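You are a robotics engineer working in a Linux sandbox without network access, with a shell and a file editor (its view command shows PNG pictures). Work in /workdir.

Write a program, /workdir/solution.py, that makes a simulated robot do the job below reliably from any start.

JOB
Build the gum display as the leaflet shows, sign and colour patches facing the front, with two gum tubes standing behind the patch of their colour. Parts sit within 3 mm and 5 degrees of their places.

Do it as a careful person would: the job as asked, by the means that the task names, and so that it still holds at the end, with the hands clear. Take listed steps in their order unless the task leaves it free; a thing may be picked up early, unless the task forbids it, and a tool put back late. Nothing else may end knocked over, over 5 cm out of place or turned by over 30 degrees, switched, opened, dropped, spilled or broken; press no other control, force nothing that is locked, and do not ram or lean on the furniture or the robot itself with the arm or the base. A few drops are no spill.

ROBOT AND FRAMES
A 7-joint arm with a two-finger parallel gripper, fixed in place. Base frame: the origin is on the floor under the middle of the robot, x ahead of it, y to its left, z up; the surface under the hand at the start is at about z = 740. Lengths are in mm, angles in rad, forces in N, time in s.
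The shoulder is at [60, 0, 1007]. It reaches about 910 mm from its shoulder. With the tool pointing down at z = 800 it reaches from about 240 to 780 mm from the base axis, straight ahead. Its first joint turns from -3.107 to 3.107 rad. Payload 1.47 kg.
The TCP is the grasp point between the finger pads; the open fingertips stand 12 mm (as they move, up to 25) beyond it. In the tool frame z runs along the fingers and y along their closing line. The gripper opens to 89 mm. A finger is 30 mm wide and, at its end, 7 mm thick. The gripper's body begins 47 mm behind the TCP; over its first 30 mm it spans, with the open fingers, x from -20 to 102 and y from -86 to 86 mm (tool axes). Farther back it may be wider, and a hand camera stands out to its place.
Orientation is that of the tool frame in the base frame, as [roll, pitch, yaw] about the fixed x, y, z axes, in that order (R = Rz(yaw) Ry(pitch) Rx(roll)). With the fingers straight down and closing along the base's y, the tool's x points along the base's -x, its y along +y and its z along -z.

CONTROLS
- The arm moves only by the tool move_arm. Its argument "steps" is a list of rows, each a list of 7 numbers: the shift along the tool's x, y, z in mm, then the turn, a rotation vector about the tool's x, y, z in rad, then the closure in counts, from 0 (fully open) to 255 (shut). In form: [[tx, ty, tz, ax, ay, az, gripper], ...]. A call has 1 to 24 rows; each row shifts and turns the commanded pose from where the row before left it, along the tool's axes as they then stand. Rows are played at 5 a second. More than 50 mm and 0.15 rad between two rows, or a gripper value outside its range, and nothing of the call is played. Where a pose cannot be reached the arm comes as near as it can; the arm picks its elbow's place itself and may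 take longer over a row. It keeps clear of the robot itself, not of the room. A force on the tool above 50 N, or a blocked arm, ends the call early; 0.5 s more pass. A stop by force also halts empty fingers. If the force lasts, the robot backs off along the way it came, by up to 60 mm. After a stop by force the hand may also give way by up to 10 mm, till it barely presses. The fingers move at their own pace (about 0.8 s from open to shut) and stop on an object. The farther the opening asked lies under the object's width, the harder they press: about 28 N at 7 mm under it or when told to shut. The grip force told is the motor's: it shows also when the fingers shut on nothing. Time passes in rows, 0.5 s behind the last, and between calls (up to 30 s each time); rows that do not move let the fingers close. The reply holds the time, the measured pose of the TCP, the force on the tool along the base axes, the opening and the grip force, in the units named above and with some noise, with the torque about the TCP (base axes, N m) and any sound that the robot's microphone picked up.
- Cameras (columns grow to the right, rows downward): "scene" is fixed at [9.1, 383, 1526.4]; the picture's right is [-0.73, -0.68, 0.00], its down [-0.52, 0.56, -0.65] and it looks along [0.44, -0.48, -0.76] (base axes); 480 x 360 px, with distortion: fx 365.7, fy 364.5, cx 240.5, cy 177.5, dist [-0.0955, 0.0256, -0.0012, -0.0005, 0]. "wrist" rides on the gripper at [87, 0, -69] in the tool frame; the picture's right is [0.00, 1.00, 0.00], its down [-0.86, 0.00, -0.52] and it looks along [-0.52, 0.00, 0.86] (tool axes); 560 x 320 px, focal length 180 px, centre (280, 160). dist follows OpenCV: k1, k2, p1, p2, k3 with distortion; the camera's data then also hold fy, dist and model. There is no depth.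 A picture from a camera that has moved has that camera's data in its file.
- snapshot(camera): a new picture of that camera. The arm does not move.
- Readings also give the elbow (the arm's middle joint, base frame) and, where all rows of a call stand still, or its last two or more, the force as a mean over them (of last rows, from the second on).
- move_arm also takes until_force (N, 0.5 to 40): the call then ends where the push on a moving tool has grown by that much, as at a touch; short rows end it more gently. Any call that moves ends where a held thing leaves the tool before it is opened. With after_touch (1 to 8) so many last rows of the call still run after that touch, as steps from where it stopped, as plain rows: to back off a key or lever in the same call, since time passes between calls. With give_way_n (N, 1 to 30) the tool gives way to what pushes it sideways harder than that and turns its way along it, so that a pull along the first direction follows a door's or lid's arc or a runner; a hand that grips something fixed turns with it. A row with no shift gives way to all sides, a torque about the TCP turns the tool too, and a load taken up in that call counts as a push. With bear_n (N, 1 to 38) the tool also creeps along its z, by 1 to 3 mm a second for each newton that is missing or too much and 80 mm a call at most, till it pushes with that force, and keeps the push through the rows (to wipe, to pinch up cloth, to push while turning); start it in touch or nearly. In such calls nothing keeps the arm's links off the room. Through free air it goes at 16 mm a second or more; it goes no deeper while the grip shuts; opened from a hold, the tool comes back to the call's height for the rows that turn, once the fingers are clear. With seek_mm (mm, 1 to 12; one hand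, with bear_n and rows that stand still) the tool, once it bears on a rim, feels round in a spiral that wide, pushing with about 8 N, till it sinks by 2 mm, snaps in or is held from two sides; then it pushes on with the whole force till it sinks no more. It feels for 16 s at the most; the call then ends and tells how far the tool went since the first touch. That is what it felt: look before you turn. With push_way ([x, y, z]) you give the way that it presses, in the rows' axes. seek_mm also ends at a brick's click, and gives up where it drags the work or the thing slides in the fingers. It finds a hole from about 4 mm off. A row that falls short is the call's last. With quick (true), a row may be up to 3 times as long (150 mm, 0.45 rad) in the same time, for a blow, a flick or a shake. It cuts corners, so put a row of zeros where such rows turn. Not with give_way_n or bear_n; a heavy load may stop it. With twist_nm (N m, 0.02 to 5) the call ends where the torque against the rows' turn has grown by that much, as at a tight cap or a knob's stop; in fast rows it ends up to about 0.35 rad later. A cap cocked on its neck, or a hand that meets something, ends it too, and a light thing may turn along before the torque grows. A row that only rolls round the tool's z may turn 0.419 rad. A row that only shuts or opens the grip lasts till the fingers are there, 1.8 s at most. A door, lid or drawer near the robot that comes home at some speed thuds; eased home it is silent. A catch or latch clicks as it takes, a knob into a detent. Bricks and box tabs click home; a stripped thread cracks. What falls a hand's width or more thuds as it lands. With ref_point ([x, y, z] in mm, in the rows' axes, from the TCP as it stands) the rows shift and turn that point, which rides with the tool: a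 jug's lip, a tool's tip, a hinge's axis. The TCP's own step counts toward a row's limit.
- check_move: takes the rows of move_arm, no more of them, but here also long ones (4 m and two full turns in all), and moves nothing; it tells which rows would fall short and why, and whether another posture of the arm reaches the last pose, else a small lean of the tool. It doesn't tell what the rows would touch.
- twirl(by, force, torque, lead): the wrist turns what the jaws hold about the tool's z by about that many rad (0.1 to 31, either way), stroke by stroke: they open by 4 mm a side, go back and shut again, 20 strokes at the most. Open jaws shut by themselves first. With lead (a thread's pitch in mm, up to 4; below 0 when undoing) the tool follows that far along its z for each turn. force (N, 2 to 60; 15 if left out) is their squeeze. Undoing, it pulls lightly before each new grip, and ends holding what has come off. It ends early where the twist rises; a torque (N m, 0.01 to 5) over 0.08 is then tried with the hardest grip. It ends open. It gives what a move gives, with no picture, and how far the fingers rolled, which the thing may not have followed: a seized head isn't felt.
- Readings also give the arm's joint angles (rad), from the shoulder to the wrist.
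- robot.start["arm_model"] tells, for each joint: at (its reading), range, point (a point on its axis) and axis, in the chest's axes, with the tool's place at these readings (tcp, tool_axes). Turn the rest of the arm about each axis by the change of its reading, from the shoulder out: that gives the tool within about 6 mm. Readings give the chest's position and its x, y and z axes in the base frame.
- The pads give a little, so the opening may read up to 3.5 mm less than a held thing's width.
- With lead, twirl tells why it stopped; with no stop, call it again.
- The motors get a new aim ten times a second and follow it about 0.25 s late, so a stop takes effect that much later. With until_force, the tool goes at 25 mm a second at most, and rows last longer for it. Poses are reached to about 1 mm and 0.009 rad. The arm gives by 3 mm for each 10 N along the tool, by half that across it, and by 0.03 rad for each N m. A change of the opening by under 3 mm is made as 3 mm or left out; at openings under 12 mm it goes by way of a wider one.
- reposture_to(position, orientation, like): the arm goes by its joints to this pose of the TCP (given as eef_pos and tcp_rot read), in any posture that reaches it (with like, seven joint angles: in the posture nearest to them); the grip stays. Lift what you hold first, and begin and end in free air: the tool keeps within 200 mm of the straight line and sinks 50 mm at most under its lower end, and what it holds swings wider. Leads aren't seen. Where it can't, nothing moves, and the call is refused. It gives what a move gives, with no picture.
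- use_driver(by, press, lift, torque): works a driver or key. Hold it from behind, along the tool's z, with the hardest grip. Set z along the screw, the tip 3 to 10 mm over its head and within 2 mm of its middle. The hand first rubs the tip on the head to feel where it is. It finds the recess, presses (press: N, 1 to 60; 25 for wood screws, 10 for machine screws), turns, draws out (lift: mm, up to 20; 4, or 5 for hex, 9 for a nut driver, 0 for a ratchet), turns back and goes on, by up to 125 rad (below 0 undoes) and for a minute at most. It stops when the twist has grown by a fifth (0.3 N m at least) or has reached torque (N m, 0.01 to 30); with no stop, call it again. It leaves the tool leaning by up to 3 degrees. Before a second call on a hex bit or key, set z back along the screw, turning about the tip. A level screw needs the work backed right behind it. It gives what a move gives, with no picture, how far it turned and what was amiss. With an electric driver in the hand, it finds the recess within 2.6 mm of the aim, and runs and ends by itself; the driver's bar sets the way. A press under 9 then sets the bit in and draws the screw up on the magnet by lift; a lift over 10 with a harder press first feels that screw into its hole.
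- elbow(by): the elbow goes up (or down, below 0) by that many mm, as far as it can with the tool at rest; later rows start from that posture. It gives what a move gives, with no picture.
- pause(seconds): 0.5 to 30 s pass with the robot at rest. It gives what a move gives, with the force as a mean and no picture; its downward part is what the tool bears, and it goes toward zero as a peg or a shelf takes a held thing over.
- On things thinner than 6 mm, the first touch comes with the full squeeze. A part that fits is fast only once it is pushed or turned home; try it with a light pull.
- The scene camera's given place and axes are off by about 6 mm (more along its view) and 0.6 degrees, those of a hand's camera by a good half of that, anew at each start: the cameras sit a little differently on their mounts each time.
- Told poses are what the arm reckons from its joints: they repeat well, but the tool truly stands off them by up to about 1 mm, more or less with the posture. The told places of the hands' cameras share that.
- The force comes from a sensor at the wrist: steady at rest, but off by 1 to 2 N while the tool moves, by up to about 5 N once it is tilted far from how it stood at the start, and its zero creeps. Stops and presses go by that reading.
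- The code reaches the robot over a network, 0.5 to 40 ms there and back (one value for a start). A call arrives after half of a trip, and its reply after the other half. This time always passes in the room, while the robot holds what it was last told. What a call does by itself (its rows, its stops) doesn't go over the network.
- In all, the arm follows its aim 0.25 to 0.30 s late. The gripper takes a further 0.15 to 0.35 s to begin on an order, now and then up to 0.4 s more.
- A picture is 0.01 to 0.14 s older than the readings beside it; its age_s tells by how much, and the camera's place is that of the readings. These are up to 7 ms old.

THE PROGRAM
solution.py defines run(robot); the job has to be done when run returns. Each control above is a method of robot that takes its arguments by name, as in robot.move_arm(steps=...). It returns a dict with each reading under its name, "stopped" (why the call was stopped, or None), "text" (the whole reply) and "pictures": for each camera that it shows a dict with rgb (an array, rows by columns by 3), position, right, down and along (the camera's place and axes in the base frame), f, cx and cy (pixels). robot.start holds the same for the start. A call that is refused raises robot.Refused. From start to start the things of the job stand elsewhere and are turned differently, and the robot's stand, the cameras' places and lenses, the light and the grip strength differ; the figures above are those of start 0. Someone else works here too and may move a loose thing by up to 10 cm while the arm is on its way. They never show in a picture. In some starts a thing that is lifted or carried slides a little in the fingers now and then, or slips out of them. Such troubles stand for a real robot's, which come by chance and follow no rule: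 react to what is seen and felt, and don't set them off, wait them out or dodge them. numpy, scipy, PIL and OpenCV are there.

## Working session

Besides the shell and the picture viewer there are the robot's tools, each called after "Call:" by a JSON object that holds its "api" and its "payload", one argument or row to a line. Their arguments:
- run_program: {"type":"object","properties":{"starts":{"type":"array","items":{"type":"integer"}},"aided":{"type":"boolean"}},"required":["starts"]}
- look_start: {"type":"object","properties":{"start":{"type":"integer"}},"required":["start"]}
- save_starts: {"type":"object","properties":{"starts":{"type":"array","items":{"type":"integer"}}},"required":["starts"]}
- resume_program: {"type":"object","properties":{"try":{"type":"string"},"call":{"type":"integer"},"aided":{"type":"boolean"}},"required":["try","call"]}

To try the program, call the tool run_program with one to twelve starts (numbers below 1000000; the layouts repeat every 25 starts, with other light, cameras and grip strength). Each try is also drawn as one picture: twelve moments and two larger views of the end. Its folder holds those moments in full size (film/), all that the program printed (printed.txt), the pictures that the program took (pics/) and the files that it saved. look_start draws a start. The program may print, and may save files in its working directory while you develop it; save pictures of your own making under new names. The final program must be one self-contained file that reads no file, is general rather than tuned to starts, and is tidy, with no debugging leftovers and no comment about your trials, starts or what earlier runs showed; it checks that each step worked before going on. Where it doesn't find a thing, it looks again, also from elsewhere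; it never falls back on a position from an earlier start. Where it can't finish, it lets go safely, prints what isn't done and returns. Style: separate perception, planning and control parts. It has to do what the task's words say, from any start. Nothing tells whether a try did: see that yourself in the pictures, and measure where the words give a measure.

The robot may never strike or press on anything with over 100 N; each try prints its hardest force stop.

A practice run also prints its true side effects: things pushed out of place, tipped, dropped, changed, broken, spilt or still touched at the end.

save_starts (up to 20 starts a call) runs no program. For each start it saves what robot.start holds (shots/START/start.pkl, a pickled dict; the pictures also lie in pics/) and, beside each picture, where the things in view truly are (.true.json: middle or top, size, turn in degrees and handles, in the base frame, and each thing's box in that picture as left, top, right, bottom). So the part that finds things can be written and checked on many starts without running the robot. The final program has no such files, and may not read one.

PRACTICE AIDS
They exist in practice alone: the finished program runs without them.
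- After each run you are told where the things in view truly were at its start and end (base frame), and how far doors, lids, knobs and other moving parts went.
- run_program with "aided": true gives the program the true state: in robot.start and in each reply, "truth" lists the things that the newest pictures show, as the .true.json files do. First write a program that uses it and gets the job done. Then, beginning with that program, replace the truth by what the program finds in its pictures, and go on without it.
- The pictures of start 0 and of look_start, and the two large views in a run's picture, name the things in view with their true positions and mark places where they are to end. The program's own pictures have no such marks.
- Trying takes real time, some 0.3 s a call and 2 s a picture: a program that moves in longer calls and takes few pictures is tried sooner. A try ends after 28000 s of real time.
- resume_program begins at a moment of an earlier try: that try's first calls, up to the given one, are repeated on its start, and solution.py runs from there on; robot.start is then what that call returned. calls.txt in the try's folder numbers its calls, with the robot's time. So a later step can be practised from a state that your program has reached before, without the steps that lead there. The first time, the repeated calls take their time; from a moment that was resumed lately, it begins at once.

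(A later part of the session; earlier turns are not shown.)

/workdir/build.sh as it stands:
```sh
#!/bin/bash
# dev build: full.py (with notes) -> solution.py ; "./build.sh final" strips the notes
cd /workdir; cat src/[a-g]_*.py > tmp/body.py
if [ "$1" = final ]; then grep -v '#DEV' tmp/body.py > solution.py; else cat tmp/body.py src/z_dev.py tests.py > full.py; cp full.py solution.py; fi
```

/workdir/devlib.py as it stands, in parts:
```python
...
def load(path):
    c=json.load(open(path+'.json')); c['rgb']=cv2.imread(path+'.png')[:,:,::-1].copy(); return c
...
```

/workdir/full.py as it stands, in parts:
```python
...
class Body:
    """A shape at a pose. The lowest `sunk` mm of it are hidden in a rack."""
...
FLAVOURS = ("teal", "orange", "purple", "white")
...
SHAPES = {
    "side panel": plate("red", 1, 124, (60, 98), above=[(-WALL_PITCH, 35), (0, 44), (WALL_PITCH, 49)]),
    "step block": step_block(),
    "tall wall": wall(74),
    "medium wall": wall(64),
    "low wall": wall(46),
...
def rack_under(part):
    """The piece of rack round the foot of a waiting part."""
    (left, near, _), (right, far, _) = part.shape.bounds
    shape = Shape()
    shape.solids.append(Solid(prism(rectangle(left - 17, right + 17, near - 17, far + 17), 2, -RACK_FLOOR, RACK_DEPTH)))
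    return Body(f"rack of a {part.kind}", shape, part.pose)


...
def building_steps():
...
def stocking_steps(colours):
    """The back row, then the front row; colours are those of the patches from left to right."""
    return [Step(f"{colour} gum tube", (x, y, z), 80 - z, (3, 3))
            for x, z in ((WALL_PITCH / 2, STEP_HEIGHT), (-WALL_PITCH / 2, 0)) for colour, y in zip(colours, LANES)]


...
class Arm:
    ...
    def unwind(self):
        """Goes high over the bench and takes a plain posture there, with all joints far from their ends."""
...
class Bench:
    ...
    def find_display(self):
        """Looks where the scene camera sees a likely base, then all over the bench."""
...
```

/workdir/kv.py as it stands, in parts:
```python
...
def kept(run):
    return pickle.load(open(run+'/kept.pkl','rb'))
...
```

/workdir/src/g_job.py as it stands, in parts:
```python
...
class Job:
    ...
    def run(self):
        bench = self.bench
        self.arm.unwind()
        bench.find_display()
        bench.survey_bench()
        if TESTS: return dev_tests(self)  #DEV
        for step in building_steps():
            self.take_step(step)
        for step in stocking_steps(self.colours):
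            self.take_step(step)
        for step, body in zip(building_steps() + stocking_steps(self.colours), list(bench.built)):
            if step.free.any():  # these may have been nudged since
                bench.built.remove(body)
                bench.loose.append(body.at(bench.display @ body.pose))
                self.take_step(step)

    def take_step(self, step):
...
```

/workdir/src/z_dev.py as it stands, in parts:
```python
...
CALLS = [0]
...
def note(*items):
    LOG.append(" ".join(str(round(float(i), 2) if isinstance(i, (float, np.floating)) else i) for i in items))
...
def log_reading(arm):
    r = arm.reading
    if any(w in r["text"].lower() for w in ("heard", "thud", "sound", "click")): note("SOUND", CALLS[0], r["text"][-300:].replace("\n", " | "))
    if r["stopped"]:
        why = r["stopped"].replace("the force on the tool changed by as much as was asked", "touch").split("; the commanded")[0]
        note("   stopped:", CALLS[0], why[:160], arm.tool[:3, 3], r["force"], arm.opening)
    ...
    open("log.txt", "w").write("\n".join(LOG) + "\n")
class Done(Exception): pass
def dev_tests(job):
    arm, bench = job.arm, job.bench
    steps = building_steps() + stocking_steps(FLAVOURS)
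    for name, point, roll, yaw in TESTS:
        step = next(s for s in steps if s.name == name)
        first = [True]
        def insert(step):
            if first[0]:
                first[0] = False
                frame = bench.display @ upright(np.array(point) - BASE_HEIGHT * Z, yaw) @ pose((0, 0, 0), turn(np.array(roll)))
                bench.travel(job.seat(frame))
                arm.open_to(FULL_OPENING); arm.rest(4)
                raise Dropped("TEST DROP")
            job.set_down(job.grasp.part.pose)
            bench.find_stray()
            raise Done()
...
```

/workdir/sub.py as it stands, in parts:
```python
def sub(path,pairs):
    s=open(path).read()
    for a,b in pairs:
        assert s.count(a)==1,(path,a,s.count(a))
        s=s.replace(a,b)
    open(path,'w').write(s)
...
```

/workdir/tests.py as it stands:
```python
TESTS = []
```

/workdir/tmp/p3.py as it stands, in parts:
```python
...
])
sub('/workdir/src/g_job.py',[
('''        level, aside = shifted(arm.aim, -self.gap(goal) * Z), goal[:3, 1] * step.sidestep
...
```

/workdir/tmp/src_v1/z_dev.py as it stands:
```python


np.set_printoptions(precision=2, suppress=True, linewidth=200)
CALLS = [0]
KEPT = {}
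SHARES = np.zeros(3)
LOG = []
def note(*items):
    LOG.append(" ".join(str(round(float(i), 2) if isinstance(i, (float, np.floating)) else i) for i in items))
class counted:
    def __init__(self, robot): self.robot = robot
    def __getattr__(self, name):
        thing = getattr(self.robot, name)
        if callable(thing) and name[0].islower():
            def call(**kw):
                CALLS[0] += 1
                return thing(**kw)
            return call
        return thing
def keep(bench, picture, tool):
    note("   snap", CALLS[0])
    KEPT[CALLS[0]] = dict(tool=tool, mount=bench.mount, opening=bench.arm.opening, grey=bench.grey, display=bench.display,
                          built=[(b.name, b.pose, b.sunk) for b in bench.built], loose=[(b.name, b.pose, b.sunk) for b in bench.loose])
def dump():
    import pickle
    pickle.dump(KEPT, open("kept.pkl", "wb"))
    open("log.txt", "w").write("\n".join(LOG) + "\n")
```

```bash
cd /workdir && ls runs | tail -12 && cat rs.py && cat kv.py && cat t_f.py && cat t_ov.py
```

```text
026_start6
027_start0
027_start6
028_start16
028_start23
028_start3
028_start4
029_start23
030_start18
030_start19
030_start3
030_start7
import sys,re,glob
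for r in sys.argv[1:]:
    L=open(r+'/log.txt').read().split('\n'); print('##',r, open(r+'/printed.txt').read().strip().replace('\n',' | ')[:500])
    out=[]
    num=lambda l:[float(x) for x in re.findall(r'-?\d+\.?\d*(?:e-?\d+)?',l)]
    for l in L:
        s=l.strip()
        if s.startswith('====='): out.append('\n '+s[6:s.index('[')].replace(' gum tube','').replace('lane ','').replace('side ','').strip()+'@'+s.split()[-1])
        elif not out: continue
        elif s.startswith('slide') and num(s)[0]>1.4: out.append('SLID%.1f'%num(s)[0])
        elif s.startswith('gap') and abs(num(s)[0])>2: out.append('g%.1f'%num(s)[0])
        elif s.startswith('SEEK'): q=num(s); out.append('SEEK%.1f(%.1f,%.1f)'%(q[0],q[4],q[5]))
        elif s.startswith('PROBE'): q=num(s); out.append('PR%.1f:%.1f'%(q[0],q[1]))
        elif s.startswith('placed'):
            q=num(s)
            if q[6]<.62 or max(abs(q[0]),abs(q[1]))>1: out.append('p(%.1f,%.1f)%.2f'%(q[0],q[1],q[6]))
        elif s.startswith('display') and (num(s)[4]<.7 or max(map(abs,num(s)[:2]))>2): q=num(s); out.append('D(%.1f,%.1f,%.0f)%.2f'%(q[0],q[1],q[3],q[4]))
        elif s.startswith('found'): q=num(s); out.append('F(%.0f,%.0f,%.0f|%.0f,%.0f,%.0f)'%tuple(q[:6]))
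        elif s.startswith(('PRESS','SET RIGHT','DROPPED','gone','SOUND','SETBACK')): out.append(re.sub(r'\s+',' ',s)[:60])
    print(' '.join(out).replace('\n ',' |'))
from dv import *
def kept(run):
    return pickle.load(open(run+'/kept.pkl','rb'))
def state(run,n,K=None):
    K=K or kept(run); k=K[n]
    files=sorted(glob.glob(run+'/pics/*_wrist.png'),key=lambda f:int(f.split('/')[-1].split('_')[0]))[1:]
    pic=loadpic(files[sorted(K).index(n)][:-4])
    v=View(pic,k['tool']@k['mount'],hand(k["tool"],k["opening"],False),k['grey'])
    sh=lambda n: BASE if n=='base' else SHAPES[n]
    built=[Body(a,sh(a),k['display']@p,s) for a,p,s in [('base',np.eye(4),-5)]*(not k['built'] or k['built'][0][0]!='base')+k['built']] if k['display'] is not None else []
    loose=[Body(a,sh(a),p,s) for a,p,s in k['loose']]
    return v,built,loose,k
from kv import *
import sys
def final(r):
    K=kept(r); T={}
    last=sorted(K)[-1]; D=K[last]['display']; inv=inverse(D)
    steps=building_steps()+stocking_steps(FLAVOURS)
    got={}
    for n in sorted(K)[-6:]:
        for x in K[n]['truth'] or []:
            for i,s in enumerate(steps):
                g=np.array(s.place)+np.mean(s.shape.bounds,0)
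                e=carry(inv,x['centre'])-g
                if x['name']==s.name and np.linalg.norm(e)<15: got[i]=(e,x['tilt'])
    ref=np.mean([got[i][0] for i in got if i<9],0)
    print(r[5:],'ref',ref,' '.join('%s(%.1f,%.1f,%.1f)%s'%(steps[i].name.split()[-1][:3],*(got[i][0]-ref),'t%d'%got[i][1] if got[i][1] else '') for i in sorted(got) if i>=11 or np.abs(got[i][0]-ref).max()>1.2))
for r in sys.argv[1:]: final(r)
import sys
from kv import *
run=sys.argv[1]; K=kept(run); x0,y0,x1,y1,z=map(float,sys.argv[2].split(','))
ims=[]
for n in sys.argv[3:]:
    v,b,l,k=state(run,int(n),K)
    im=np.uint8(255*(v.rgb[:,:,::-1]/255)**.7)
    im=cv2.resize(im,None,fx=z,fy=z,interpolation=cv2.INTER_CUBIC)
    B=b+l+([Body(k['held'][0],SHAPES[k['held'][0]],k['tool']@k['held'][1])] if k['held'] else [])+([Body(k['stray'][0],SHAPES[k['stray'][0]],k['stray'][1])] if k['stray'] else [])
    for body in B:
        t=Traces(v,body,[x for x in B if x is not body],2,spacing=5)
        for p in t.places: cv2.circle(im,tuple(np.int32(np.round((p+.5)*z-.5))),1,(255,255,0) if body.shape is not BASE else (255,0,255),-1)
    im=im[::-1,::-1][int(y0*z):int(y1*z),int(x0*z):int(x1*z)].copy()
    cv2.putText(im,n,(10,30),0,.8,(0,255,255),2); ims.append(im)
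grid(ims,3 if len(ims)%3==0 else 2)
```

```bash
cd /workdir && export OMP_NUM_THREADS=1 OPENBLAS_NUM_THREADS=1; for r in 030_start3 030_start19 030_start7 030_start18; do python rs.py $r; done 2>&1 | cut -c1-400
```

```text
Traceback (most recent call last):
  File "/workdir/rs.py", line 3, in <module>
    L=open(r+'/log.txt').read().split('\n'); print('##',r, open(r+'/printed.txt').read().strip().replace('\n',' | ')[:500])
      ~~~~^^^^^^^^^^^^^^
FileNotFoundError: [Errno 2] No such file or directory: '030_start3/log.txt'
Traceback (most recent call last):
  File "/workdir/rs.py", line 3, in <module>
    L=open(r+'/log.txt').read().split('\n'); print('##',r, open(r+'/printed.txt').read().strip().replace('\n',' | ')[:500])
      ~~~~^^^^^^^^^^^^^^
FileNotFoundError: [Errno 2] No such file or directory: '030_start19/log.txt'
Traceback (most recent call last):
  File "/workdir/rs.py", line 3, in <module>
    L=open(r+'/log.txt').read().split('\n'); print('##',r, open(r+'/printed.txt').read().strip().replace('\n',' | ')[:500])
      ~~~~^^^^^^^^^^^^^^
FileNotFoundError: [Errno 2] No such file or directory: '030_start7/log.txt'
Traceback (most recent call last):
  File "/workdir/rs.py", line 3, in <module>
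    L=open(r+'/log.txt').read().split('\n'); print('##',r, open(r+'/printed.txt').read().strip().replace('\n',' | ')[:500])
      ~~~~^^^^^^^^^^^^^^
FileNotFoundError: [Errno 2] No such file or directory: '030_start18/log.txt'
```

```bash
cd /workdir && export OMP_NUM_THREADS=1 OPENBLAS_NUM_THREADS=1; python rs.py runs/030_start3 runs/030_start19 runs/030_start7 runs/030_start18 2>&1 | cut -c1-2500
```

```text
## runs/030_start3 side panel: it does not sit in its place | side panel: things had to be moved before it could be taken the right way | side panel: it does not sit in its place | side panel: things had to be moved before it could be taken the right way
 |panel@61 g12.8 PR0.9:12.5 PR-0.9:12.4 PR1.8:10.9 PR-1.8:10.8 PR2.7:9.7 PR-2.7:9.8 PR3.6:9.8 PR-3.6:10.3 PR0.0:10.0 SEEK8.9(-1.5,-2.5) SLID5.2 SLID5.2 D(-0.5,3.4,-3)0.83 g3.9 PRESS True 10.15 SETBACK it does not sit in its place F(8,-95,-5|0,-7,0) SETBACK things had to be moved before it could be taken the  F(-10,-194,-18|0,-0,0) SLID7.0 SLID8.0 D(0.2,-0.1,1)0.66 g11.4 SLID7.0 PR0.9:-0.3 PRESS True 2.11  |panel@206 D(-0.9,-0.7,-3)0.69 g12.3 PR0.9:12.1 PR-0.9:7.3 SEEK6.1(-0.6,-0.8) SLID3.2 SLID3.2 g3.2 p(-0.2,0.3)0.53 PRESS True 9.88 SETBACK it does not sit in its place F(9,96,-5|-0,-7,-0) g4.4 SETBACK things had to be moved before it could be taken the  F(-24,1,0|0,-0,-0) g13.2 PR0.9:12.1 PR-0.9:13.9 PR1.8:11.6 PR-1.8:13.6 PR2.7:0.0  |step block@341  |tall wall@366  |medium wall@393 p(0.2,-1.3)0.89  |low wall@419  |divider@450 g24.0 SEEK-0.1(-2.0,1.6)  |divider@477  |divider@503 SLID24.0 SLID24.0 PRESS True 1.04  |sign post@532  |sign post@552  |header sign@574  |teal@606  |orange@632 SLID13.5 SLID9.8 SLID13.5 g-12.9  |purple@662  |white@688  |teal@717  |orange@743 SLID3.0 SLID3.0  |purple@776  |white@801 SLID8.5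 SLID9.2 g-8.1  |header sign@828 p(0.1,1.1)0.93  |teal@832 p(-0.1,0.1)0.61  |orange@836  |purple@839  |white@842  |teal@845  |orange@848  |purple@851  |white@854
## runs/030_start19 lane divider: the arm was stopped on its way | lane divider: the arm was stopped on its way | lane divider: the fingers did not close on it | lane divider: the arm was stopped on its way | lane divider: the arm was stopped on its way | lane divider: the fingers did not close on it | lane divider: things had to be moved before it could be taken the right way
 |panel@61 g11.5 PR0.9:0.8  |panel@89 SLID5.0 SLID4.8 PRESS True 1.21  |step block@134 D(0.1,0.1,-9)0.64 D(-0.0,0.5,1)0.65  |tall wall@161  |medium wall@182  |low wall@205 SLID2.0 SLID2.2 PRESS True 0.23  |divider@237  |divider@263  |divider@288 SETBACK the arm was stopped on its way F(-16,-267,25|0,0,-179) SETBACK the arm was stopped on its way SETBACK the fingers did not close on it SETBACK the arm was stopped on its way SETBACK the arm was stopped on its way F(-3,-266,0|0,0,-180) SETBACK the fingers did not close on it F(-5,-264,-20|1,4,-180) g-2.5 SETBACK things had to be moved before it could be taken the  F(-160,-60,-22|-0,-0,-90)  |sign post@479  |sign post@507  |header sign@531 g20.2 SEEK15.0(-0.3,5.6) g2.3  |teal@596 p(1.1,0.5)0.89  |orange@627 SLID19.2 SLID20.0 g-19.3 p(1.5,0.3)0.54 SET RIGHT [1.49 0.29] True p(1.4,-1.0)0.63 SET RIGHT [ 1.45 -1.04] True p(0.3,-0.1)0.52  |purple@688  |white@717  |teal@741 SLID1.5 SLID1.5 p(0.4,0.6)0.56  |orange@769  |purple@796 g5.5  |white@825 SLID8.2 SLID8.5 g-8.2  |header sign@853  |teal@860 p(1.2,0.7)0.75 SET RIGHT [1.24 0.67] True p(0.7,0.3)0.55  |orange@882 p(0.6,0.2)0.52  |purple@885 p(0.6,-0.1)0.51  |white@888  |teal@891 p(1.3,0.8)0.94 SET RIGHT [1.3 0.79] True p(1.1,-0.2)0.96  |orange@907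  |purple@910  |white@913
## runs/030_start7 
 |panel@61 g11.9 PR0.9:11.7 PR-0.9:13.6 PR1.8:0.5  |panel@89 SLID8.2 SLID8.2 g10.8 SLID8.0 PR0.9:-0.9 PRESS True 1.76  |step block@122 g4.3 PRESS True 1.18  |tall wall@148  |medium wall@170  |low wall@196  |divider@224  |divider@250 SLID1.5  |divider@282 p(-0.3,0.1)0.60  |sign post@309  |sign post@331 D(-2.0,-0.5,19)0.85  |header sign@351  |teal@383  |orange@408 SLID18.0 SLID18.0 g-17.6 p(0.9,0.9)0.59  |purple@438 SLID16.0 SLID15.2 g-15.3 p(1.1,-0.3)0.70  |white@469  |teal@494 p(0.2,-0.2)0.60  |orange@521 D(-0.1,0.1,-2)0.62 p(-1.0,0.7)0.78  |purple@548 g2.1  |white@573  |header sign@598 p(0.0,1.1)0.93  |teal@602  |orange@606 p(1.4,0.7)0.69 SET RIGHT [1.37 0.69] True  |purple@623 p(1.1,-0.5)0.53  |white@626  |teal@629 p(1.3,-0.1)0.87  |orange@632 p(-1.1,0.7)0.87 SET RIGHT [-1.15 0.68] True D(0.1,0.1,0)0.69 p(1.2,-0.2)0.82  |purple@648  |white@651
## runs/030_start18 lane divider: it slipped out of the fingers | sign post: it slipped out of the fingers | sign post: things had to be moved before it could be taken the right way
 |panel@64 g11.8 PR0.9:11.9 PR-0.9:13.4 PR1.8:0.8  |panel@92 g11.9 PR0.9:14.8 PR-0.9:13.8 PR1.8:13.8 PR-1.8:13.4 PR2.7:-0.2  |step block@129  |tall wall@151 D(-0.1,0.0,0)0.62  |medium wall@177  |low wall@199 D(-0.2,0.0,2)0.60  |divider@227  |divider@251 g23.3 SEEK0.2(-1.1,-0.4)  |divider@279 DROPPED at [646.7 211.9 929.1] from [632.14 191.75 753.08] F(-14,-266,-18|0,-0,0)  |sign post@328 DROPPED at [ 349.3 554.9 1045.4] from [349.15 554.71 752.9 ] F(47,188,-23|-2,-2,-2) g-4.6 SETBACK things had to be moved before it could be taken the  F(45,191,-22|0,-0,-1) g-3.9 PRESS True 0.31  |sign post@416  |header sign@437  |teal@464 SLID13.5 SLID10.8 SLID4.0 g-7.1 p(1.3,0.1)0.74  |orange@495 SLID9.5 SLID20.0 SLID18.2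 g-17.9  |purple@528  |white@552 SLID2.0 SLID2.5  |teal@583  |orange@612  |purple@636  |white@665 SLID1.8 SLID1.8  |header sign@698  |teal@702  |orange@706  |purple@709 p(-0.2,-0.1)0.53  |white@712  |teal@715  |orange@718  |purple@721 p(1.4,0.1)0.87 SET RIGHT [1.4 0.09] True  |white@738
```

```bash
cd /workdir && awk '/===== lane divider/{c++} c==3' runs/030_start19/log.txt | cut -c1-260 | sed -n 1,110p
```

```text
===== lane divider [  0.  -47.5  30. ] call 288
grasp 299 [-24.     0.    40.82] width 5.0 from [ 0.  0. -1.] to [ 0.  0. -1.] [0. 0. 1.] [5.18 3.88]
   snap 301
   see lane divider [ 0.97  1.01  0.01 -0.26  0.25  0.14] 0.74 86 86 [0.5  0.5  0.99]
   see teal gum tube [-0.84  0.63  0.   -0.07 -0.07  0.  ] 0.59 24 35 [0.5  0.67 0.68]
   see purple gum tube [ 0.31 -0.65 -0.   -0.01 -0.    0.  ] 0.68 5 5 [0.5  0.86 0.86]
   see orange gum tube [ 0.75 -0.25 -0.   -0.22 -0.15  0.  ] 0.9 26 26 [0.83 0.86 0.96]
   at grasp [ 0.06 -0.09  0.34 -0.4  -1.79 -1.68]
   closed 4.7 26.6 [-0.3, 0.1, 0.5]
   snap 305
   held [ 0.04  0.34  0.02 -0.47 -0.1  -2.76] 0.91 86
SETBACK the arm was stopped on its way
move error [ 1.73  0.79 -0.79 -0.07  0.1  -1.08]
   snap 313
   slide 0.0 0.64 0.0
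   stopped: 319 stopped in row 12: touch [758.1 106.3 794.2] [-0.8, -0.1, 1.8] 4.7
   gap 0.32 [-0.8, -0.1, 1.8] [ 1.03  0.28 -0.32  0.89 -0.1   1.08]
   opened 13.0 12.7 [ 0.11  1.08  0.09  0.88 -0.09  1.18 -0.61]
   snap 329
    fallen [773.13 122.66 777.26] [-0.02 -0.06  1.  ] 0.86 43 43
    fallen [773.08 122.66 775.39] [-0.   -0.05  1.  ] 0.86 45 45
    fallen [773.39 122.57 785.55] [-0.09 -0.12  0.99] 0.86 40 40
    fallen [777.23 125.71 793.85] [-0.01 -0.    1.  ] 0.71 47 50
    fallen [770.91 118.76 820.62] [ 0.   -0.02  1.  ] 0.65 67 84
    rise 2.94
    tilt 1.18 67 44
found lane divider [ -16.16 -266.91   25.06    0.      0.   -179.19] [771.22 118.8  820.62]
grasp 339 [24.    0.   39.42] width 5.0 from [-0.  0. -1.] to [ 0.  0. -1.] [0. 0. 1.] [ 4.82 15.  ]
SETBACK the arm was stopped on its way
grasp 343 [24.    0.   39.42] width 5.0 from [-0.  0. -1.] to [ 0.  0. -1.] [0. 0. 1.] [ 4.82 15.  ]
move error [-1.57 -2.06 -0.95  1.59 -2.    5.91]
   snap 346
   see lane divider [ -0.23   1.18   0.     0.07   0.12 -14.21] 0.67 49 58 [0.5  0.5  0.83]
   see teal gum tube [-0.04 -0.27 -0.02 -0.19 -0.21  0.  ] 0.67 68 94 [0.62 0.72 0.72]
   see purple gum tube [-1.54 -0.51 -0.01  0.11 -0.39  0.  ] 0.59 49 70 [0.48 0.85 0.69]
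   see orange gum tube [-1.29 -0.29 -0.    0.08 -0.17 -0.  ] 0.96 43 43 [0.95 0.94 0.98]
   see purple gum tube [0. 0. 0. 0. 0. 0.] 0.0 0 0 [0.95 0.94 0.98]
   at grasp [-0.06 -0.37  0.25 -1.46  1.97 -2.12]
   closed 0.0 22.5 [-0.7, -0.3, 0.8]
   opened 13.0 12.7 [ 0.21  1.02 -0.14  0.87  0.13  1.26  2.46]
SETBACK the fingers did not close on it
SETBACK the arm was stopped on its way
SETBACK the arm was stopped on its way
   snap 373
    fallen [770.53 118.57 820.33] [-0.   -0.02  1.  ] 0.67 54 64
    fallen [775.87 125.52 776.  ] [-0.01 -0.01  1.  ] 0.74 37 37
    fallen [778.19 127.32 787.9 ] [ 0.01 -0.03  1.  ] 0.72 44 46
    fallen [780.1  128.85 793.37] [ 0.01 -0.02  1.  ] 0.8 54 57
    fallen [770.44 118.43 821.2 ] [ 0.   -0.02  1.  ] 0.68 47 54
    rise 2.19
    tilt 1.17 54 55
found lane divider [  -2.72 -266.14    0.      0.      0.   -179.7 ] [780.19 128.84 795.56]
unwound [0.18, -0.401, 0.002, 2.11, 0.0, 1.429, 0.026] None
grasp 392 [44.3   0.   40.05] width 5.0 from [ 0.18  0.18 -0.97] to [ 0.18 -0.18 -0.97] [0. 0. 1.] 
move error [-0.68 -1.08 -1.28  0.31 -1.8   2.69]
   snap 396
   see lane divider [-0.76  0.28 -0.   -0.05 -0.04 -1.02] 0.73 47 48 [0.5  0.5  0.96]
   see teal gum tube [ 0.17 -2.07 -0.01  0.23  0.03 -0.  ] 0.7 41 55 [0.7  0.67 0.74]
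   see purple gum tube [-0.97 -1.03 -0.03 -0.21 -1.05  0.  ] 0.78 57 67 [0.72 0.96 0.84]
   see orange gum tube [-1.46 -0.47 -0.04 -0.08 -0.47 -0.  ] 0.94 117 120 [0.92 0.98 0.97]
   at grasp [-0.37 -0.48  0.01 -0.63  1.79 -3.66]
   closed 0.0 22.7 [-0.6, -0.3, 0.9]
   opened 15.0 14.8 [ 0.19  0.81 -0.13  1.37  0.36  0.79  2.23]
SETBACK the fingers did not close on it
   snap 410
    fallen [781.89 130.84 794.95] [ 0.   -0.03  1.  ] 0.69 55 61
    fallen [777.9  127.75 775.58] [ 0.02 -0.04  1.  ] 0.82 50 50
    fallen [771.91 121.11 787.87] [ 0.   -0.03  1.  ] 0.72 43 45
    fallen [771.32 120.38 793.57] [ 0.01 -0.01  1.  ] 0.68 29 33
    fallen [771.38 119.39 821.05] [-0.   -0.02  1.  ] 0.63 59 76
    rise 1.98
    tilt 2.51 50 44
found lane divider [  -4.78 -264.29  -19.96    1.21    3.74 -179.63] [777.9  127.75 775.58]
unwound [0.182, -0.4, 0.007, 2.108, 0.003, 1.431, 0.024] None
grasp 422 [40.    0.   40.62] width 5.0 from [-0.02  0.04 -1.  ] to [-0.  0. -1.] [0. 0. 1.] 
   snap 425
   see lane divider [ 0.91  1.58  0.   -0.21 -0.12  1.54] 0.71 55 59 [0.5  0.5  0.92]
   see teal gum tube [-0.17 -1.11 -0.03  0.63 -0.38  0.  ] 0.62 49 73 [0.88 0.58 0.67]
   see purple gum tube [-1.41 -0.57 -0.04  0.63 -1.18  0.  ] 0.73 67 85 [0.68 0.85 0.78]
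   see orange gum tube [-1.54 -0.38 -0.02  0.15 -0.32  0.  ] 0.99 120 120 [0.98 0.98 0.99]
   at grasp [-0.3  -0.09  0.05 -1.19  3.41  2.03]
   closed 4.7 27.0 [0.7, -1.8, 1.7]
   snap 429
   held [-0.26  0.37 -0.   -0.11 -0.02 -2.23] 0.53 16
   snap 436
   stopped: 440 stopped in row 7: touch [501.8 185.  787.1] [-1.3, -0.2, 2.3] 5.2
   gap -2.5 [-1.3, -0.2, 2.3] [ 0.16  0.35  2.5   1.73 -6.48 -0.68]
   opened 15.0 14.8 [-0.15  0.38  0.55  2.19 -0.32  0.65 -1.74]
SETBACK things had to be moved before it could be taken the right way
   snap 447
   snap 450
   snap 453
   snap 456
    guess [523.07 163.93 771.96] [0.01 0.02 1.  ] 0.87
    guess [523.43 163.25 763.32] [ 0.15 -0.16 -0.97] 0.77
    guess [513.1  173.67 772.14] [-0.01 -0.    1.  ] 0.73
    guess [522.56 164.18 766.73] [ 0.4  -0.43 -0.81] 0.68
    guess [522.03 164.93 779.53] [ 0.38 -0.41 -0.83] 0.67
    guess [502.21 185.02 771.71] [0.01 0.02 1.  ] 0.66
    guess [511.69 176.86 761.4 ] [ 0.18 -0.13 -0.97] 0.66
    guess [533.69 153.31 771.9 ] [0.01 0.01 1.  ] 0.65
    guess [502.07 184.49 760.32] [ 0.17 -0.2  -0.97] 0.63
    guess [527.02 160.13 760.42] [-0.53  0.56  0.64] 0.62
    fallen [527.94 160.1  770.25] [0.04 0.06 1.  ] 0.42 81 194
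    fallen [523.56 163.2  772.11] [-0.01 -0.01  1.  ] 0.75 131 144
    fallen [523.89 162.96 759.64] [ 0.15 -0.15 -0.98] 0.4 114 164
    fallen [517.94 170.15 769.33] [ 0.05 -0.04  1.  ] 0.43 143 227
    fallen [523.73 163.61 766.38] [ 0.3  -0.29 -0.91] 0.35 108 184
    fallen [523.05 163.47 770.75] [ 0.34 -0.38 -0.86] 0.35 96 180
    fallen [498.6  190.33 770.31] [0.04 0.06 1.  ] 0.38 60 138
```

```bash
cd /workdir && ls runs/030_start19; sed -n '299,345p' runs/030_start19/calls.txt | cut -c1-330
```

```text
calls.txt
film
film.png
kept.pkl
log.txt
pics
printed.txt
solution.py
299 408.1 s check_move
300 411.5 s move_arm
301 411.5 s snapshot
302 414.9 s move_arm
303 415.9 s move_arm
304 417.7 s move_arm
305 417.7 s snapshot
306 419.7 s move_arm
307 421.3 s move_arm
308 422.6 s move_arm
309 424.2 s move_arm
310 425.4 s move_arm
311 427.2 s move_arm
312 428.2 s move_arm
313 428.2 s snapshot
314 429.6 s move_arm
315 430.6 s move_arm
316 431.8 s move_arm
317 432.9 s move_arm
318 434.1 s move_arm
319 437.4 s move_arm
320 439.0 s move_arm
321 441.0 s move_arm
322 442.2 s move_arm
323 442.2 s check_move
324 442.2 s check_move
325 442.2 s check_move
326 442.2 s check_move
327 442.2 s check_move
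328 445.2 s move_arm
329 445.2 s snapshot
330 445.2 s check_move
331 445.3 s check_move
332 445.3 s check_move
333 445.3 s check_move
334 445.3 s check_move
335 445.3 s check_move
336 445.3 s check_move
337 445.4 s check_move
338 446.2 s check_move
339 446.3 s check_move
340 450.2 s move_arm
341 451.6 s move_arm
342 452.0 s check_move
343 452.0 s check_move
344 454.8 s move_arm
345 455.9 s move_arm
```

```bash
cd /workdir && cat sub.py && python - <<'E'
from sub import *
sub('src/g_job.py',[("""        bench = self.bench
        self.arm.unwind()
        bench.find_display()
""","""        bench = self.bench
        if RESUME: return dev_resume(self)  #DEV
        self.arm.unwind()
        bench.find_display()
""")])
sub('src/z_dev.py',[("""    if r["stopped"]:
""","""    if "short" in r["text"] and not r["stopped"]: note("   SHORT", CALLS[0], r["text"][:400].replace("\\n", " | "))
    if r["stopped"]:
"""),("""TESTS = []""" if "TESTS = []" in open('src/z_dev.py').read() else "class Done(Exception): pass", """class Done(Exception): pass
RESUME = None
def dev_resume(job):
    import pickle
    run, call, count = RESUME
    K = pickle.load(open("/workdir/runs/%s/kept.pkl" % run, "rb")); k = K[min(n for n in K if n > call)]
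    bench = job.bench; CALLS[0] = call
    bench.mount, bench.grey, bench.display = k["mount"], k["grey"], k["display"]
    bench.built = [Body(n, SHAPES[n], p, s) for n, p, s in k["built"]]
    bench.loose = [Body(n, SHAPES[n], p, s) for n, p, s in k["loose"]]
    names = {"panel": "side panel", "divider": "lane divider", "post": "sign post", "sign": "header sign", "wall": "low wall"}
    bench.racks = [rack_under(Body(names[n.split()[-1]], SHAPES[names[n.split()[-1]]], p)) for n, p in k["racks"]]
    job.colours = list(FLAVOURS)
    for step in (building_steps() + stocking_steps(FLAVOURS))[len(bench.built):][:count]:
        job.take_step(step)
""")])
E
cat tests.py; tail -5 src/z_dev.py; grep -n "RESUME" src/*.py
```

```text
def sub(path,pairs):
    s=open(path).read()
    for a,b in pairs:
        assert s.count(a)==1,(path,a,s.count(a))
        s=s.replace(a,b)
    open(path,'w').write(s)
def between(path,start,end,new):
    s=open(path).read()
    assert s.count(start)==1,(start,s.count(start))
    i=s.index(start); j=s.index(end,i+1) if end else len(s)
    open(path,'w').write(s[:i]+new+s[j:])
TESTS = []
    bench.racks = [rack_under(Body(names[n.split()[-1]], SHAPES[names[n.split()[-1]]], p)) for n, p in k["racks"]]
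    job.colours = list(FLAVOURS)
    for step in (building_steps() + stocking_steps(FLAVOURS))[len(bench.built):][:count]:
        job.take_step(step)

src/g_job.py:25:        if RESUME: return dev_resume(self)  #DEV
src/z_dev.py:65:RESUME = None
src/z_dev.py:68:    run, call, count = RESUME
```

```bash
cd /workdir && cat > tests.py <<'E'
TESTS = []
RESUME = ("030_start19", 288, 1)
E
sed -i 's/    if "short" in r\["text"\] and not r\["stopped"\]: note("   SHORT", CALLS\[0\], r\["text"\]\[:400\].replace("\\n", " | "))/    if not r["stopped"] and (RESUME or "short" in r["text"]): note("   TEXT", CALLS[0], r["text"][:500].replace("\\n", " | "))/' src/z_dev.py; grep -n TEXT src/z_dev.py; ./build.sh
```

```text
26:    if not r["stopped"] and (RESUME or "short" in r["text"]): note("   TEXT", CALLS[0], r["text"][:500].replace("\n", " | "))
```

Call:
{"api": "resume_program", "payload": {
  "try": "030_start19",
  "call": 288,
  "aided": true
}}

```text
start 19: the program ran to its end; ended at 447 s after 31 calls; force stops 0; side effects: none; picture: runs/031_start19/film.png
truly, at the start (base frame, mm): side panel middle [719.0, 175.0, 802.0], turned -45.0 degrees; side panel middle [800.0, 94.0, 802.0], turned -45.0 degrees; step block middle [409.0, 457.0, 763.0], turned -45.0 degrees; low wall middle [299.0, 309.0, 776.0], turned -45.0 degrees; medium wall middle [353.0, 363.0, 785.0], turned -45.0 degrees; tall wall middle [326.0, 336.0, 790.0], turned -45.0 degrees; lane divider middle [692.0, 202.0, 777.0], turned -45.0 degrees; lane divider middle [746.0, 148.0, 777.0], turned -45.0 degrees; lane divider middle [773.0, 121.0, 777.0], turned -45.0 degrees; sign post middle [435.0, 541.0, 820.0], turned -45.0 degrees; sign post middle [491.0, 484.0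, 820.0], turned -45.0 degrees; header sign middle [380.0, 390.0, 789.0], turned -45.0 degrees; teal gum tube middle [605.0, 113.0, 787.0], turned -10.0 degrees; teal gum tube middle [605.0, 17.0, 787.0], turned -61.0 degrees; orange gum tube middle [708.0, 36.0, 787.0], turned 34.0 degrees; orange gum tube middle [509.0, 113.0, 787.0], turned -95.0 degrees
truly, at the end (base frame, mm): side panel middle [661.0, 251.0, 806.0], turned -45.0 degrees; side panel middle [527.0, 385.0, 806.0], turned -45.0 degrees; step block middle [611.0, 336.0, 785.0], turned -45.0 degrees; low wall middle [560.0, 284.0, 794.0], turned -45.0 degrees; medium wall middle [594.0, 318.0, 803.0], turned -45.0 degrees; tall wall middle [628.0, 352.0, 808.0], turned -45.0 degrees; lane divider middle [560.0, 351.0, 825.0], turned -45.0 degrees; lane divider middle [594.0, 318.0, 825.0], turned -45.0 degrees; lane divider middle [628.0, 285.0, 825.0], turned -45.0 degrees; sign post middle [435.0, 541.0, 820.0], turned -45.0 degrees; sign post middle [491.0, 484.0, 820.0], turned -45.0 degrees; header sign middle [380.0, 390.0, 789.0], turned -45.0 degrees; teal gum tube middle [605.0, 113.0, 787.0], turned -10.0 degrees; teal gum tube middle [605.0, 17.0, 787.0], turned -61.0 degrees; orange gum tube middle [708.0, 36.0, 787.0], turned 34.0 degrees; orange gum tube middle [509.0, 113.0, 787.0], turned -95.0 degrees
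```

```bash
cd /workdir && cut -c1-520 runs/031_start19/log.txt | head -60
```

```text
===== lane divider [  0.  -47.5  30. ] call 288
grasp 299 [-24.     0.    40.82] width 5.0 from [ 0.  0. -1.] to [ 0.  0. -1.] [0. 0. 1.] [5.18 3.88]
   TEXT 300 time: 411.2 | eef_pos: [757.3, 105.2, 848.9] | tcp_rot: [-3.14, 0.003, 0.789] | force: [-0.4, -0.3, 0.3] | mean force: [0.03, -0.08, -0.07] | torque: [0.03, -0.04, 0.01] | gripper_width: 12.7 | finger_force: 0.1 | joint angles: [0.086, 1.045, 0.152, 0.791, -0.136, 1.316, -0.592] | elbow: [338.0, 31.9, 1109.1] | joints allow a turn about the tool's z of: [3.84, -2.618] | chest position: [0.1, 0.0, 1007.1] | chest axes: [[1.0, 0.0, 0.0], [0.0, 1.0, 0.0], [0.0, 0.0, 1.0]]
   snap 301
   see lane divider [ 0.26  0.78 -0.    0.04 -0.07 -1.62] 0.74 81 81 [0.5  0.5  0.99]
   see teal gum tube [-0.03  1.23 -0.01 -0.16  0.08 -0.  ] 0.57 21 35 [0.75 0.55 0.59]
   see purple gum tube [ 0.19 -0.4   0.   -0.   -0.    0.  ] 0.68 5 5 [0.5  0.86 0.86]
   see orange gum tube [ 0.58  0.08 -0.   -0.2  -0.19 -0.  ] 0.88 26 26 [0.8  0.88 0.96]
   TEXT 302 time: 414.7 | eef_pos: [757.9, 105.9, 793.5] | tcp_rot: [-3.14, 0.003, 0.789] | force: [-0.3, 0.0, 0.5] | torque: [-0.04, -0.02, 0.0] | gripper_width: 12.7 | finger_force: 0.0 | joint angles: [0.084, 1.094, 0.147, 0.862, -0.141, 1.199, -0.586] | elbow: [342.1, 31.0, 1094.9] | joints allow a turn about the tool's z of: [3.84, -2.618] | chest position: [0.1, 0.0, 1007.1] | chest axes: [[1.0, 0.0, 0.0], [0.0, 1.0, 0.0], [0.0, 0.0, 1.0]]
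   TEXT 303 time: 415.6 | eef_pos: [757.9, 105.8, 794.3] | tcp_rot: [-3.14, 0.003, 0.789] | force: [-0.3, 0.0, 0.5] | mean force: [-0.27, 0.01, 0.5] | torque: [-0.02, -0.01, 0.0] | gripper_width: 12.7 | finger_force: 0.1 | joint angles: [0.084, 1.093, 0.147, 0.862, -0.141, 1.199, -0.586] | elbow: [342.2, 30.8, 1096.0] | joints allow a turn about the tool's z of: [3.84, -2.618] | chest position: [0.1, 0.0, 1007.1] | chest axes: [[1.0, 0.0, 0.0], [0.0, 1.0, 0.0], [0.0, 0.0, 1.0]]
   at grasp [ 1.31  0.57 -0.08  1.62 -3.23 -3.43]
   TEXT 304 time: 417.4 | eef_pos: [757.9, 105.8, 794.3] | tcp_rot: [-3.14, 0.003, 0.789] | force: [-0.3, -0.2, 0.5] | mean force: [-0.28, -0.04, 0.55] | torque: [0.01, -0.01, 0.01] | gripper_width: 4.7 | finger_force: 26.7 | joint angles: [0.084, 1.093, 0.147, 0.862, -0.141, 1.197, -0.586] | elbow: [342.2, 30.8, 1096.0] | joints allow a turn about the tool's z of: [3.84, -2.618] | chest position: [0.1, 0.0, 1007.1] | chest axes: [[1.0, 0.0, 0.0], [0.0, 1.0, 0.0], [0.0, 0.0, 1.0]]
   closed 4.7 26.7 [-0.3, -0.2, 0.5]
   snap 305
   held [-0.28  0.31  0.01 -0.35 -0.1  -1.87] 0.89 85
   TEXT 306 time: 419.4 | eef_pos: [757.6, 106.0, 819.7] | tcp_rot: [-3.14, 0.003, 0.789] | force: [-0.7, -0.1, -0.1] | torque: [-0.01, -0.06, 0.0] | gripper_width: 4.7 | finger_force: 26.7 | joint angles: [0.084, 1.065, 0.148, 0.838, -0.138, 1.25, -0.588] | elbow: [340.0, 31.8, 1103.0] | joints allow a turn about the tool's z of: [3.84, -2.618] | chest position: [0.1, 0.0, 1007.1] | chest axes: [[1.0, 0.0, 0.0], [0.0, 1.0, 0.0], [0.0, 0.0, 1.0]]
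   TEXT 307 time: 424.5 | eef_pos: [611.8, 269.8, 916.3] | tcp_rot: [-3.141, 0.003, 0.787] | force: [-0.4, -0.1, 0.5] | mean force: [-0.25, 0.01, 0.23] | torque: [-0.02, -0.03, 0.0] | gripper_width: 4.7 | finger_force: 26.6 | joint angles: [0.586, 0.543, -0.173, 1.454, 0.094, 1.157, -0.387] | elbow: [227.9, 101.0, 1231.1] | joints allow a turn about the tool's z of: [3.84, -2.793] | chest position: [0.1, 0.0, 1007.1] | chest axes: [[1.0, 0.0, 0.0], [0.0, 1.0, 0.0], [0.0, 0.0, 1.0]]
   TEXT 308 time: 426.3 | eef_pos: [611.6, 269.9, 894.0] | tcp_rot: [-3.141, 0.005, 0.787] | force: [-0.1, 0.1, 0.4] | torque: [-0.04, 0.02, 0.01] | gripper_width: 4.7 | finger_force: 26.3 | joint angles: [0.583, 0.56, -0.168, 1.489, 0.098, 1.105, -0.389] | elbow: [231.0, 103.0, 1228.1] | joints allow a turn about the tool's z of: [3.84, -2.967] | chest position: [0.1, 0.0, 1007.1] | chest axes: [[1.0, 0.0, 0.0], [0.0, 1.0, 0.0], [0.0, 0.0, 1.0]]
   TEXT 309 time: 427.2 | eef_pos: [611.7, 269.8, 894.3] | tcp_rot: [-3.141, 0.003, 0.787] | force: [-0.2, -0.1, 0.5] | mean force: [-0.23, 0.0, 0.44] | torque: [-0.01, 0.0, 0.01] | gripper_width: 4.7 | finger_force: 26.5 | joint angles: [0.583, 0.56, -0.168, 1.489, 0.098, 1.105, -0.389] | elbow: [231.0, 103.0, 1228.1] | joints allow a turn about the tool's z of: [3.84, -2.967] | chest position: [0.1, 0.0, 1007.1] | chest axes: [[1.0, 0.0, 0.0], [0.0, 1.0, 0.0], [0.0, 0.0, 1.0]]
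   snap 310
   slide 0.5 0.67 0.02
   display [ 0.52 -0.26  0.  ] 0.57 0.84 833
   held [-0.02  0.05 -0.01 -0.08  0.06 -0.59] 0.78 75
   TEXT 311 time: 429.0 | eef_pos: [611.9, 269.7, 889.7] | tcp_rot: [-3.141, 0.005, 0.787] | force: [-0.5, 0.0, 0.2] | torque: [-0.03, -0.05, 0.01] | gripper_width: 4.7 | finger_force: 26.9 | joint angles: [0.583, 0.565, -0.166, 1.494, 0.098, 1.094, -0.389] | elbow: [232.0, 103.1, 1226.9] | joints allow a turn about the tool's z of: [3.84, -2.967] | chest position: [0.1, 0.0, 1007.1] | chest axes: [[1.0, 0.0, 0.0], [0.0, 1.0, 0.0], [0.0, 0.0, 1.0]]
   TEXT 312 time: 430.0 | eef_pos: [611.9, 269.7, 890.0] | tcp_rot: [-3.141, 0.003, 0.787] | force: [-0.8, 0.0, 0.2] | mean force: [-0.55, -0.06, 0.28] | torque: [-0.03, -0.09, 0.0] | gripper_width: 4.7 | finger_force: 26.9 | joint angles: [0.583, 0.565, -0.166, 1.494, 0.098, 1.096, -0.389] | elbow: [232.0, 103.1, 1226.9] | joints allow a turn about the tool's z of: [3.84, -2.967] | chest position: [0.1, 0.0, 1007.1] | chest axes: [[1.0, 0.0, 0.0], [0.0, 1.0, 0.0], [0.0, 0.0, 1.0]]
   TEXT 313 time: 435.4 | eef_pos: [611.9, 269.8, 842.6] | tcp_rot: [-3.141, 0.005, 0.787] | force: [-0.5, 0.0, 0.2] | torque: [-0.02, -0.04, 0.0] | gripper_width: 4.7 | finger_force: 26.0 | joint angles: [0.606, 0.623, -0.19, 1.545, 0.131, 0.991, -0.41] | elbow: [240.9, 113.0, 1214.9] | joints allow a turn about the tool's z of: [3.84, -3.142] | chest position: [0.1, 0.0, 1007.1] | chest axes: [[1.0, 0.0, 0.0], [0.0, 1.0, 0.0], [0.0, 0.0, 1.0]]
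   stopped: 314 stopped in row 3: touch [612.3 270.  842.1] [-0.5, -0.2, 0.7] 4.7
   gap -0.35 [-0.5, -0.2, 0.7] [0.63 0.18 0.35 1.03 0.19 0.33]
   TEXT 315 time: 438.4 | eef_pos: [612.4, 270.1, 842.1] | tcp_rot: [3.141, 0.004, 0.791] | force: [-0.3, 0.0, 0.5] | mean force: [-0.49, -0.23, 0.46] | torque: [-0.02, -0.02, 0.01] | gripper_width: 12.7 | finger_force: 0.0 | joint angles: [0.604, 0.625, -0.188, 1.545, 0.129, 0.988, -0.412] | elbow: [240.9, 113.0, 1214.9] | joints allow a turn about the tool's z of: [3.84, -3.142] | chest position: [0.1, 0.0, 1007.1] | chest axes: [[1.0, 0.0, 0.0], [0.0, 1.0, 0.0], [0.0, 0.0, 1.0]]
   opened 13.0 12.7 [ 0.6   0.62 -0.19  1.54  0.13  0.99 -0.41]
   TEXT 316 time: 440.4 | eef_pos: [612.4, 270.1, 876.5] | tcp_rot: [3.14, 0.002, 0.791] | force: [-0.6, 0.3, 0.2] | torque: [-0.07, -0.06, 0.0] | gripper_width: 12.7 | finger_force: 0.0 | joint angles: [0.602, 0.581, -0.19, 1.511, 0.117, 1.061, -0.405] | elbow: [234.1, 107.0, 1224.1] | joints allow a turn about the tool's z of: [3.84, -2.967] | chest position: [0.1, 0.0, 1007.1] | chest axes: [[1.0, 0.0, 0.0], [0.0, 1.0, 0.0], [0.0, 0.0, 1.0]]
   TEXT 317 time: 441.6 | eef_pos: [612.2, 269.8, 898.1] | tcp_rot: [3.141, 0.004, 0.791] | force: [-0.7, 0.0, 0.1] | mean force: [-0.63, -0.27, 0.41] | torque: [-0.01, -0.09, 0.01] | gripper_width: 12.7 | finger_force: 0.1 | joint angles: [0.6, 0.559, -0.19, 1.482, 0.11, 1.114, -0.4] | elbow: [229.9, 104.1, 1228.1] | joints allow a turn about the tool's z of: [3.84, -2.967] | chest position: [0.1, 0.0, 1007.1] | chest axes: [[1.0, 0.0, 0.0], [0.0, 1.0, 0.0], [0.0, 0.0, 1.0]]
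   snap 318
   display [ 0.48 -0.19  0.  ] 3.85 0.76 755
   placed [ 0.07  0.21 -0.05 -1.59 -0.29  4.28] 0.65 80 [0.33 0.99 0.98]
   TEXT 319 time: 446.6 | eef_pos: [612.4, 269.8, 998.2] | tcp_rot: [3.14, 0.002, 0.791] | force: [-0.5, -0.2, 0.3] | torque: [0.0, -0.05, 0.0] | gripper_width: 12.7 | finger_force: 0.1 | joint angles: [0.583, 0.513, -0.185, 1.264, 0.091, 1.375, -0.386] | elbow: [223.0, 96.0, 1237.0] | joints allow a turn about the tool's z of: [3.665, -2.793] | chest position: [0.1, 0.0, 1007.1] | chest axes: [[1.0, 0.0, 0.0], [0.0, 1.0, 0.0], [0.0, 0.0, 1.0]]
```

```bash
cd /workdir && cat > solution.py <<'E'
def run(robot):
    print(robot.start["text"]); print(robot.start["stopped"])
E
```

```text
(no output)
```

Call:
{"api": "resume_program", "payload": {
  "try": "030_start19",
  "call": 307
}}

```text
start 19: the program ran to its end; ended at 421 s after 0 calls; force stops 0; side effects: gd divider2 is still touched; picture: runs/032_start19/film.png
truly, at the start (base frame, mm): side panel middle [719.0, 175.0, 802.0], turned -45.0 degrees; side panel middle [800.0, 94.0, 802.0], turned -45.0 degrees; step block middle [409.0, 457.0, 763.0], turned -45.0 degrees; low wall middle [299.0, 309.0, 776.0], turned -45.0 degrees; medium wall middle [353.0, 363.0, 785.0], turned -45.0 degrees; tall wall middle [326.0, 336.0, 790.0], turned -45.0 degrees; lane divider middle [692.0, 202.0, 777.0], turned -45.0 degrees; lane divider middle [746.0, 148.0, 777.0], turned -45.0 degrees; lane divider middle [773.0, 121.0, 777.0], turned -45.0 degrees; sign post middle [435.0, 541.0, 820.0], turned -45.0 degrees; sign post middle [491.0, 484.0, 820.0], turned -45.0 degrees; header sign middle [380.0, 390.0, 789.0], turned -45.0 degrees; teal gum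 tube middle [605.0, 113.0, 787.0], turned -10.0 degrees; teal gum tube middle [605.0, 17.0, 787.0], turned -61.0 degrees; orange gum tube middle [708.0, 36.0, 787.0], turned 34.0 degrees; orange gum tube middle [509.0, 113.0, 787.0], turned -95.0 degrees
truly, at the end (base frame, mm): side panel middle [661.0, 251.0, 806.0], turned -45.0 degrees; side panel middle [527.0, 385.0, 806.0], turned -45.0 degrees; step block middle [611.0, 336.0, 785.0], turned -45.0 degrees; low wall middle [560.0, 284.0, 794.0], turned -45.0 degrees; medium wall middle [594.0, 318.0, 803.0], turned -45.0 degrees; tall wall middle [628.0, 352.0, 808.0], turned -45.0 degrees; lane divider middle [560.0, 351.0, 825.0], turned -45.0 degrees; lane divider middle [594.0, 318.0, 825.0], turned -45.0 degrees; lane divider middle [772.0, 121.0, 903.0], turned -45.0 degrees; sign post middle [435.0, 541.0, 820.0], turned -45.0 degrees; sign post middle [491.0, 484.0, 820.0], turned -45.0 degrees; header sign middle [380.0, 390.0, 789.0], turned -45.0 degrees; teal gum tube middle [605.0, 113.0, 787.0], turned -10.0 degrees; teal gum tube middle [605.0, 17.0, 787.0], turned -61.0 degrees; orange gum tube middle [708.0, 36.0, 787.0], turned 34.0 degrees; orange gum tube middle [509.0, 113.0, 787.0], turned -95.0 degrees
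time: 421.3
eef_pos: [755.5, 105.4, 919.9]
tcp_rot: [3.14, 0.002, 0.789]
force: [-0.5, 0.1, 0.4]
torque: [-0.04, -0.05, 0.0]
gripper_width: 4.7
finger_force: 26.7
joint angles: [0.112, 1.087, 0.143, 0.508, -0.129, 1.552, -0.607]
elbow: [341.2, 38.8, 1097.0]
out of reach, approached as far as the arm can: row 5 (row 5: the arm is stretched; short by 12.0 mm and 0.0 rad)
joints allow a turn about the tool's z of: [3.665, -2.443]
chest position: [0.1, 0.0, 1007.1]
chest axes: [[1.0, 0.0, 0.0], [0.0, 1.0, 0.0], [0.0, 0.0, 1.0]]
None
```

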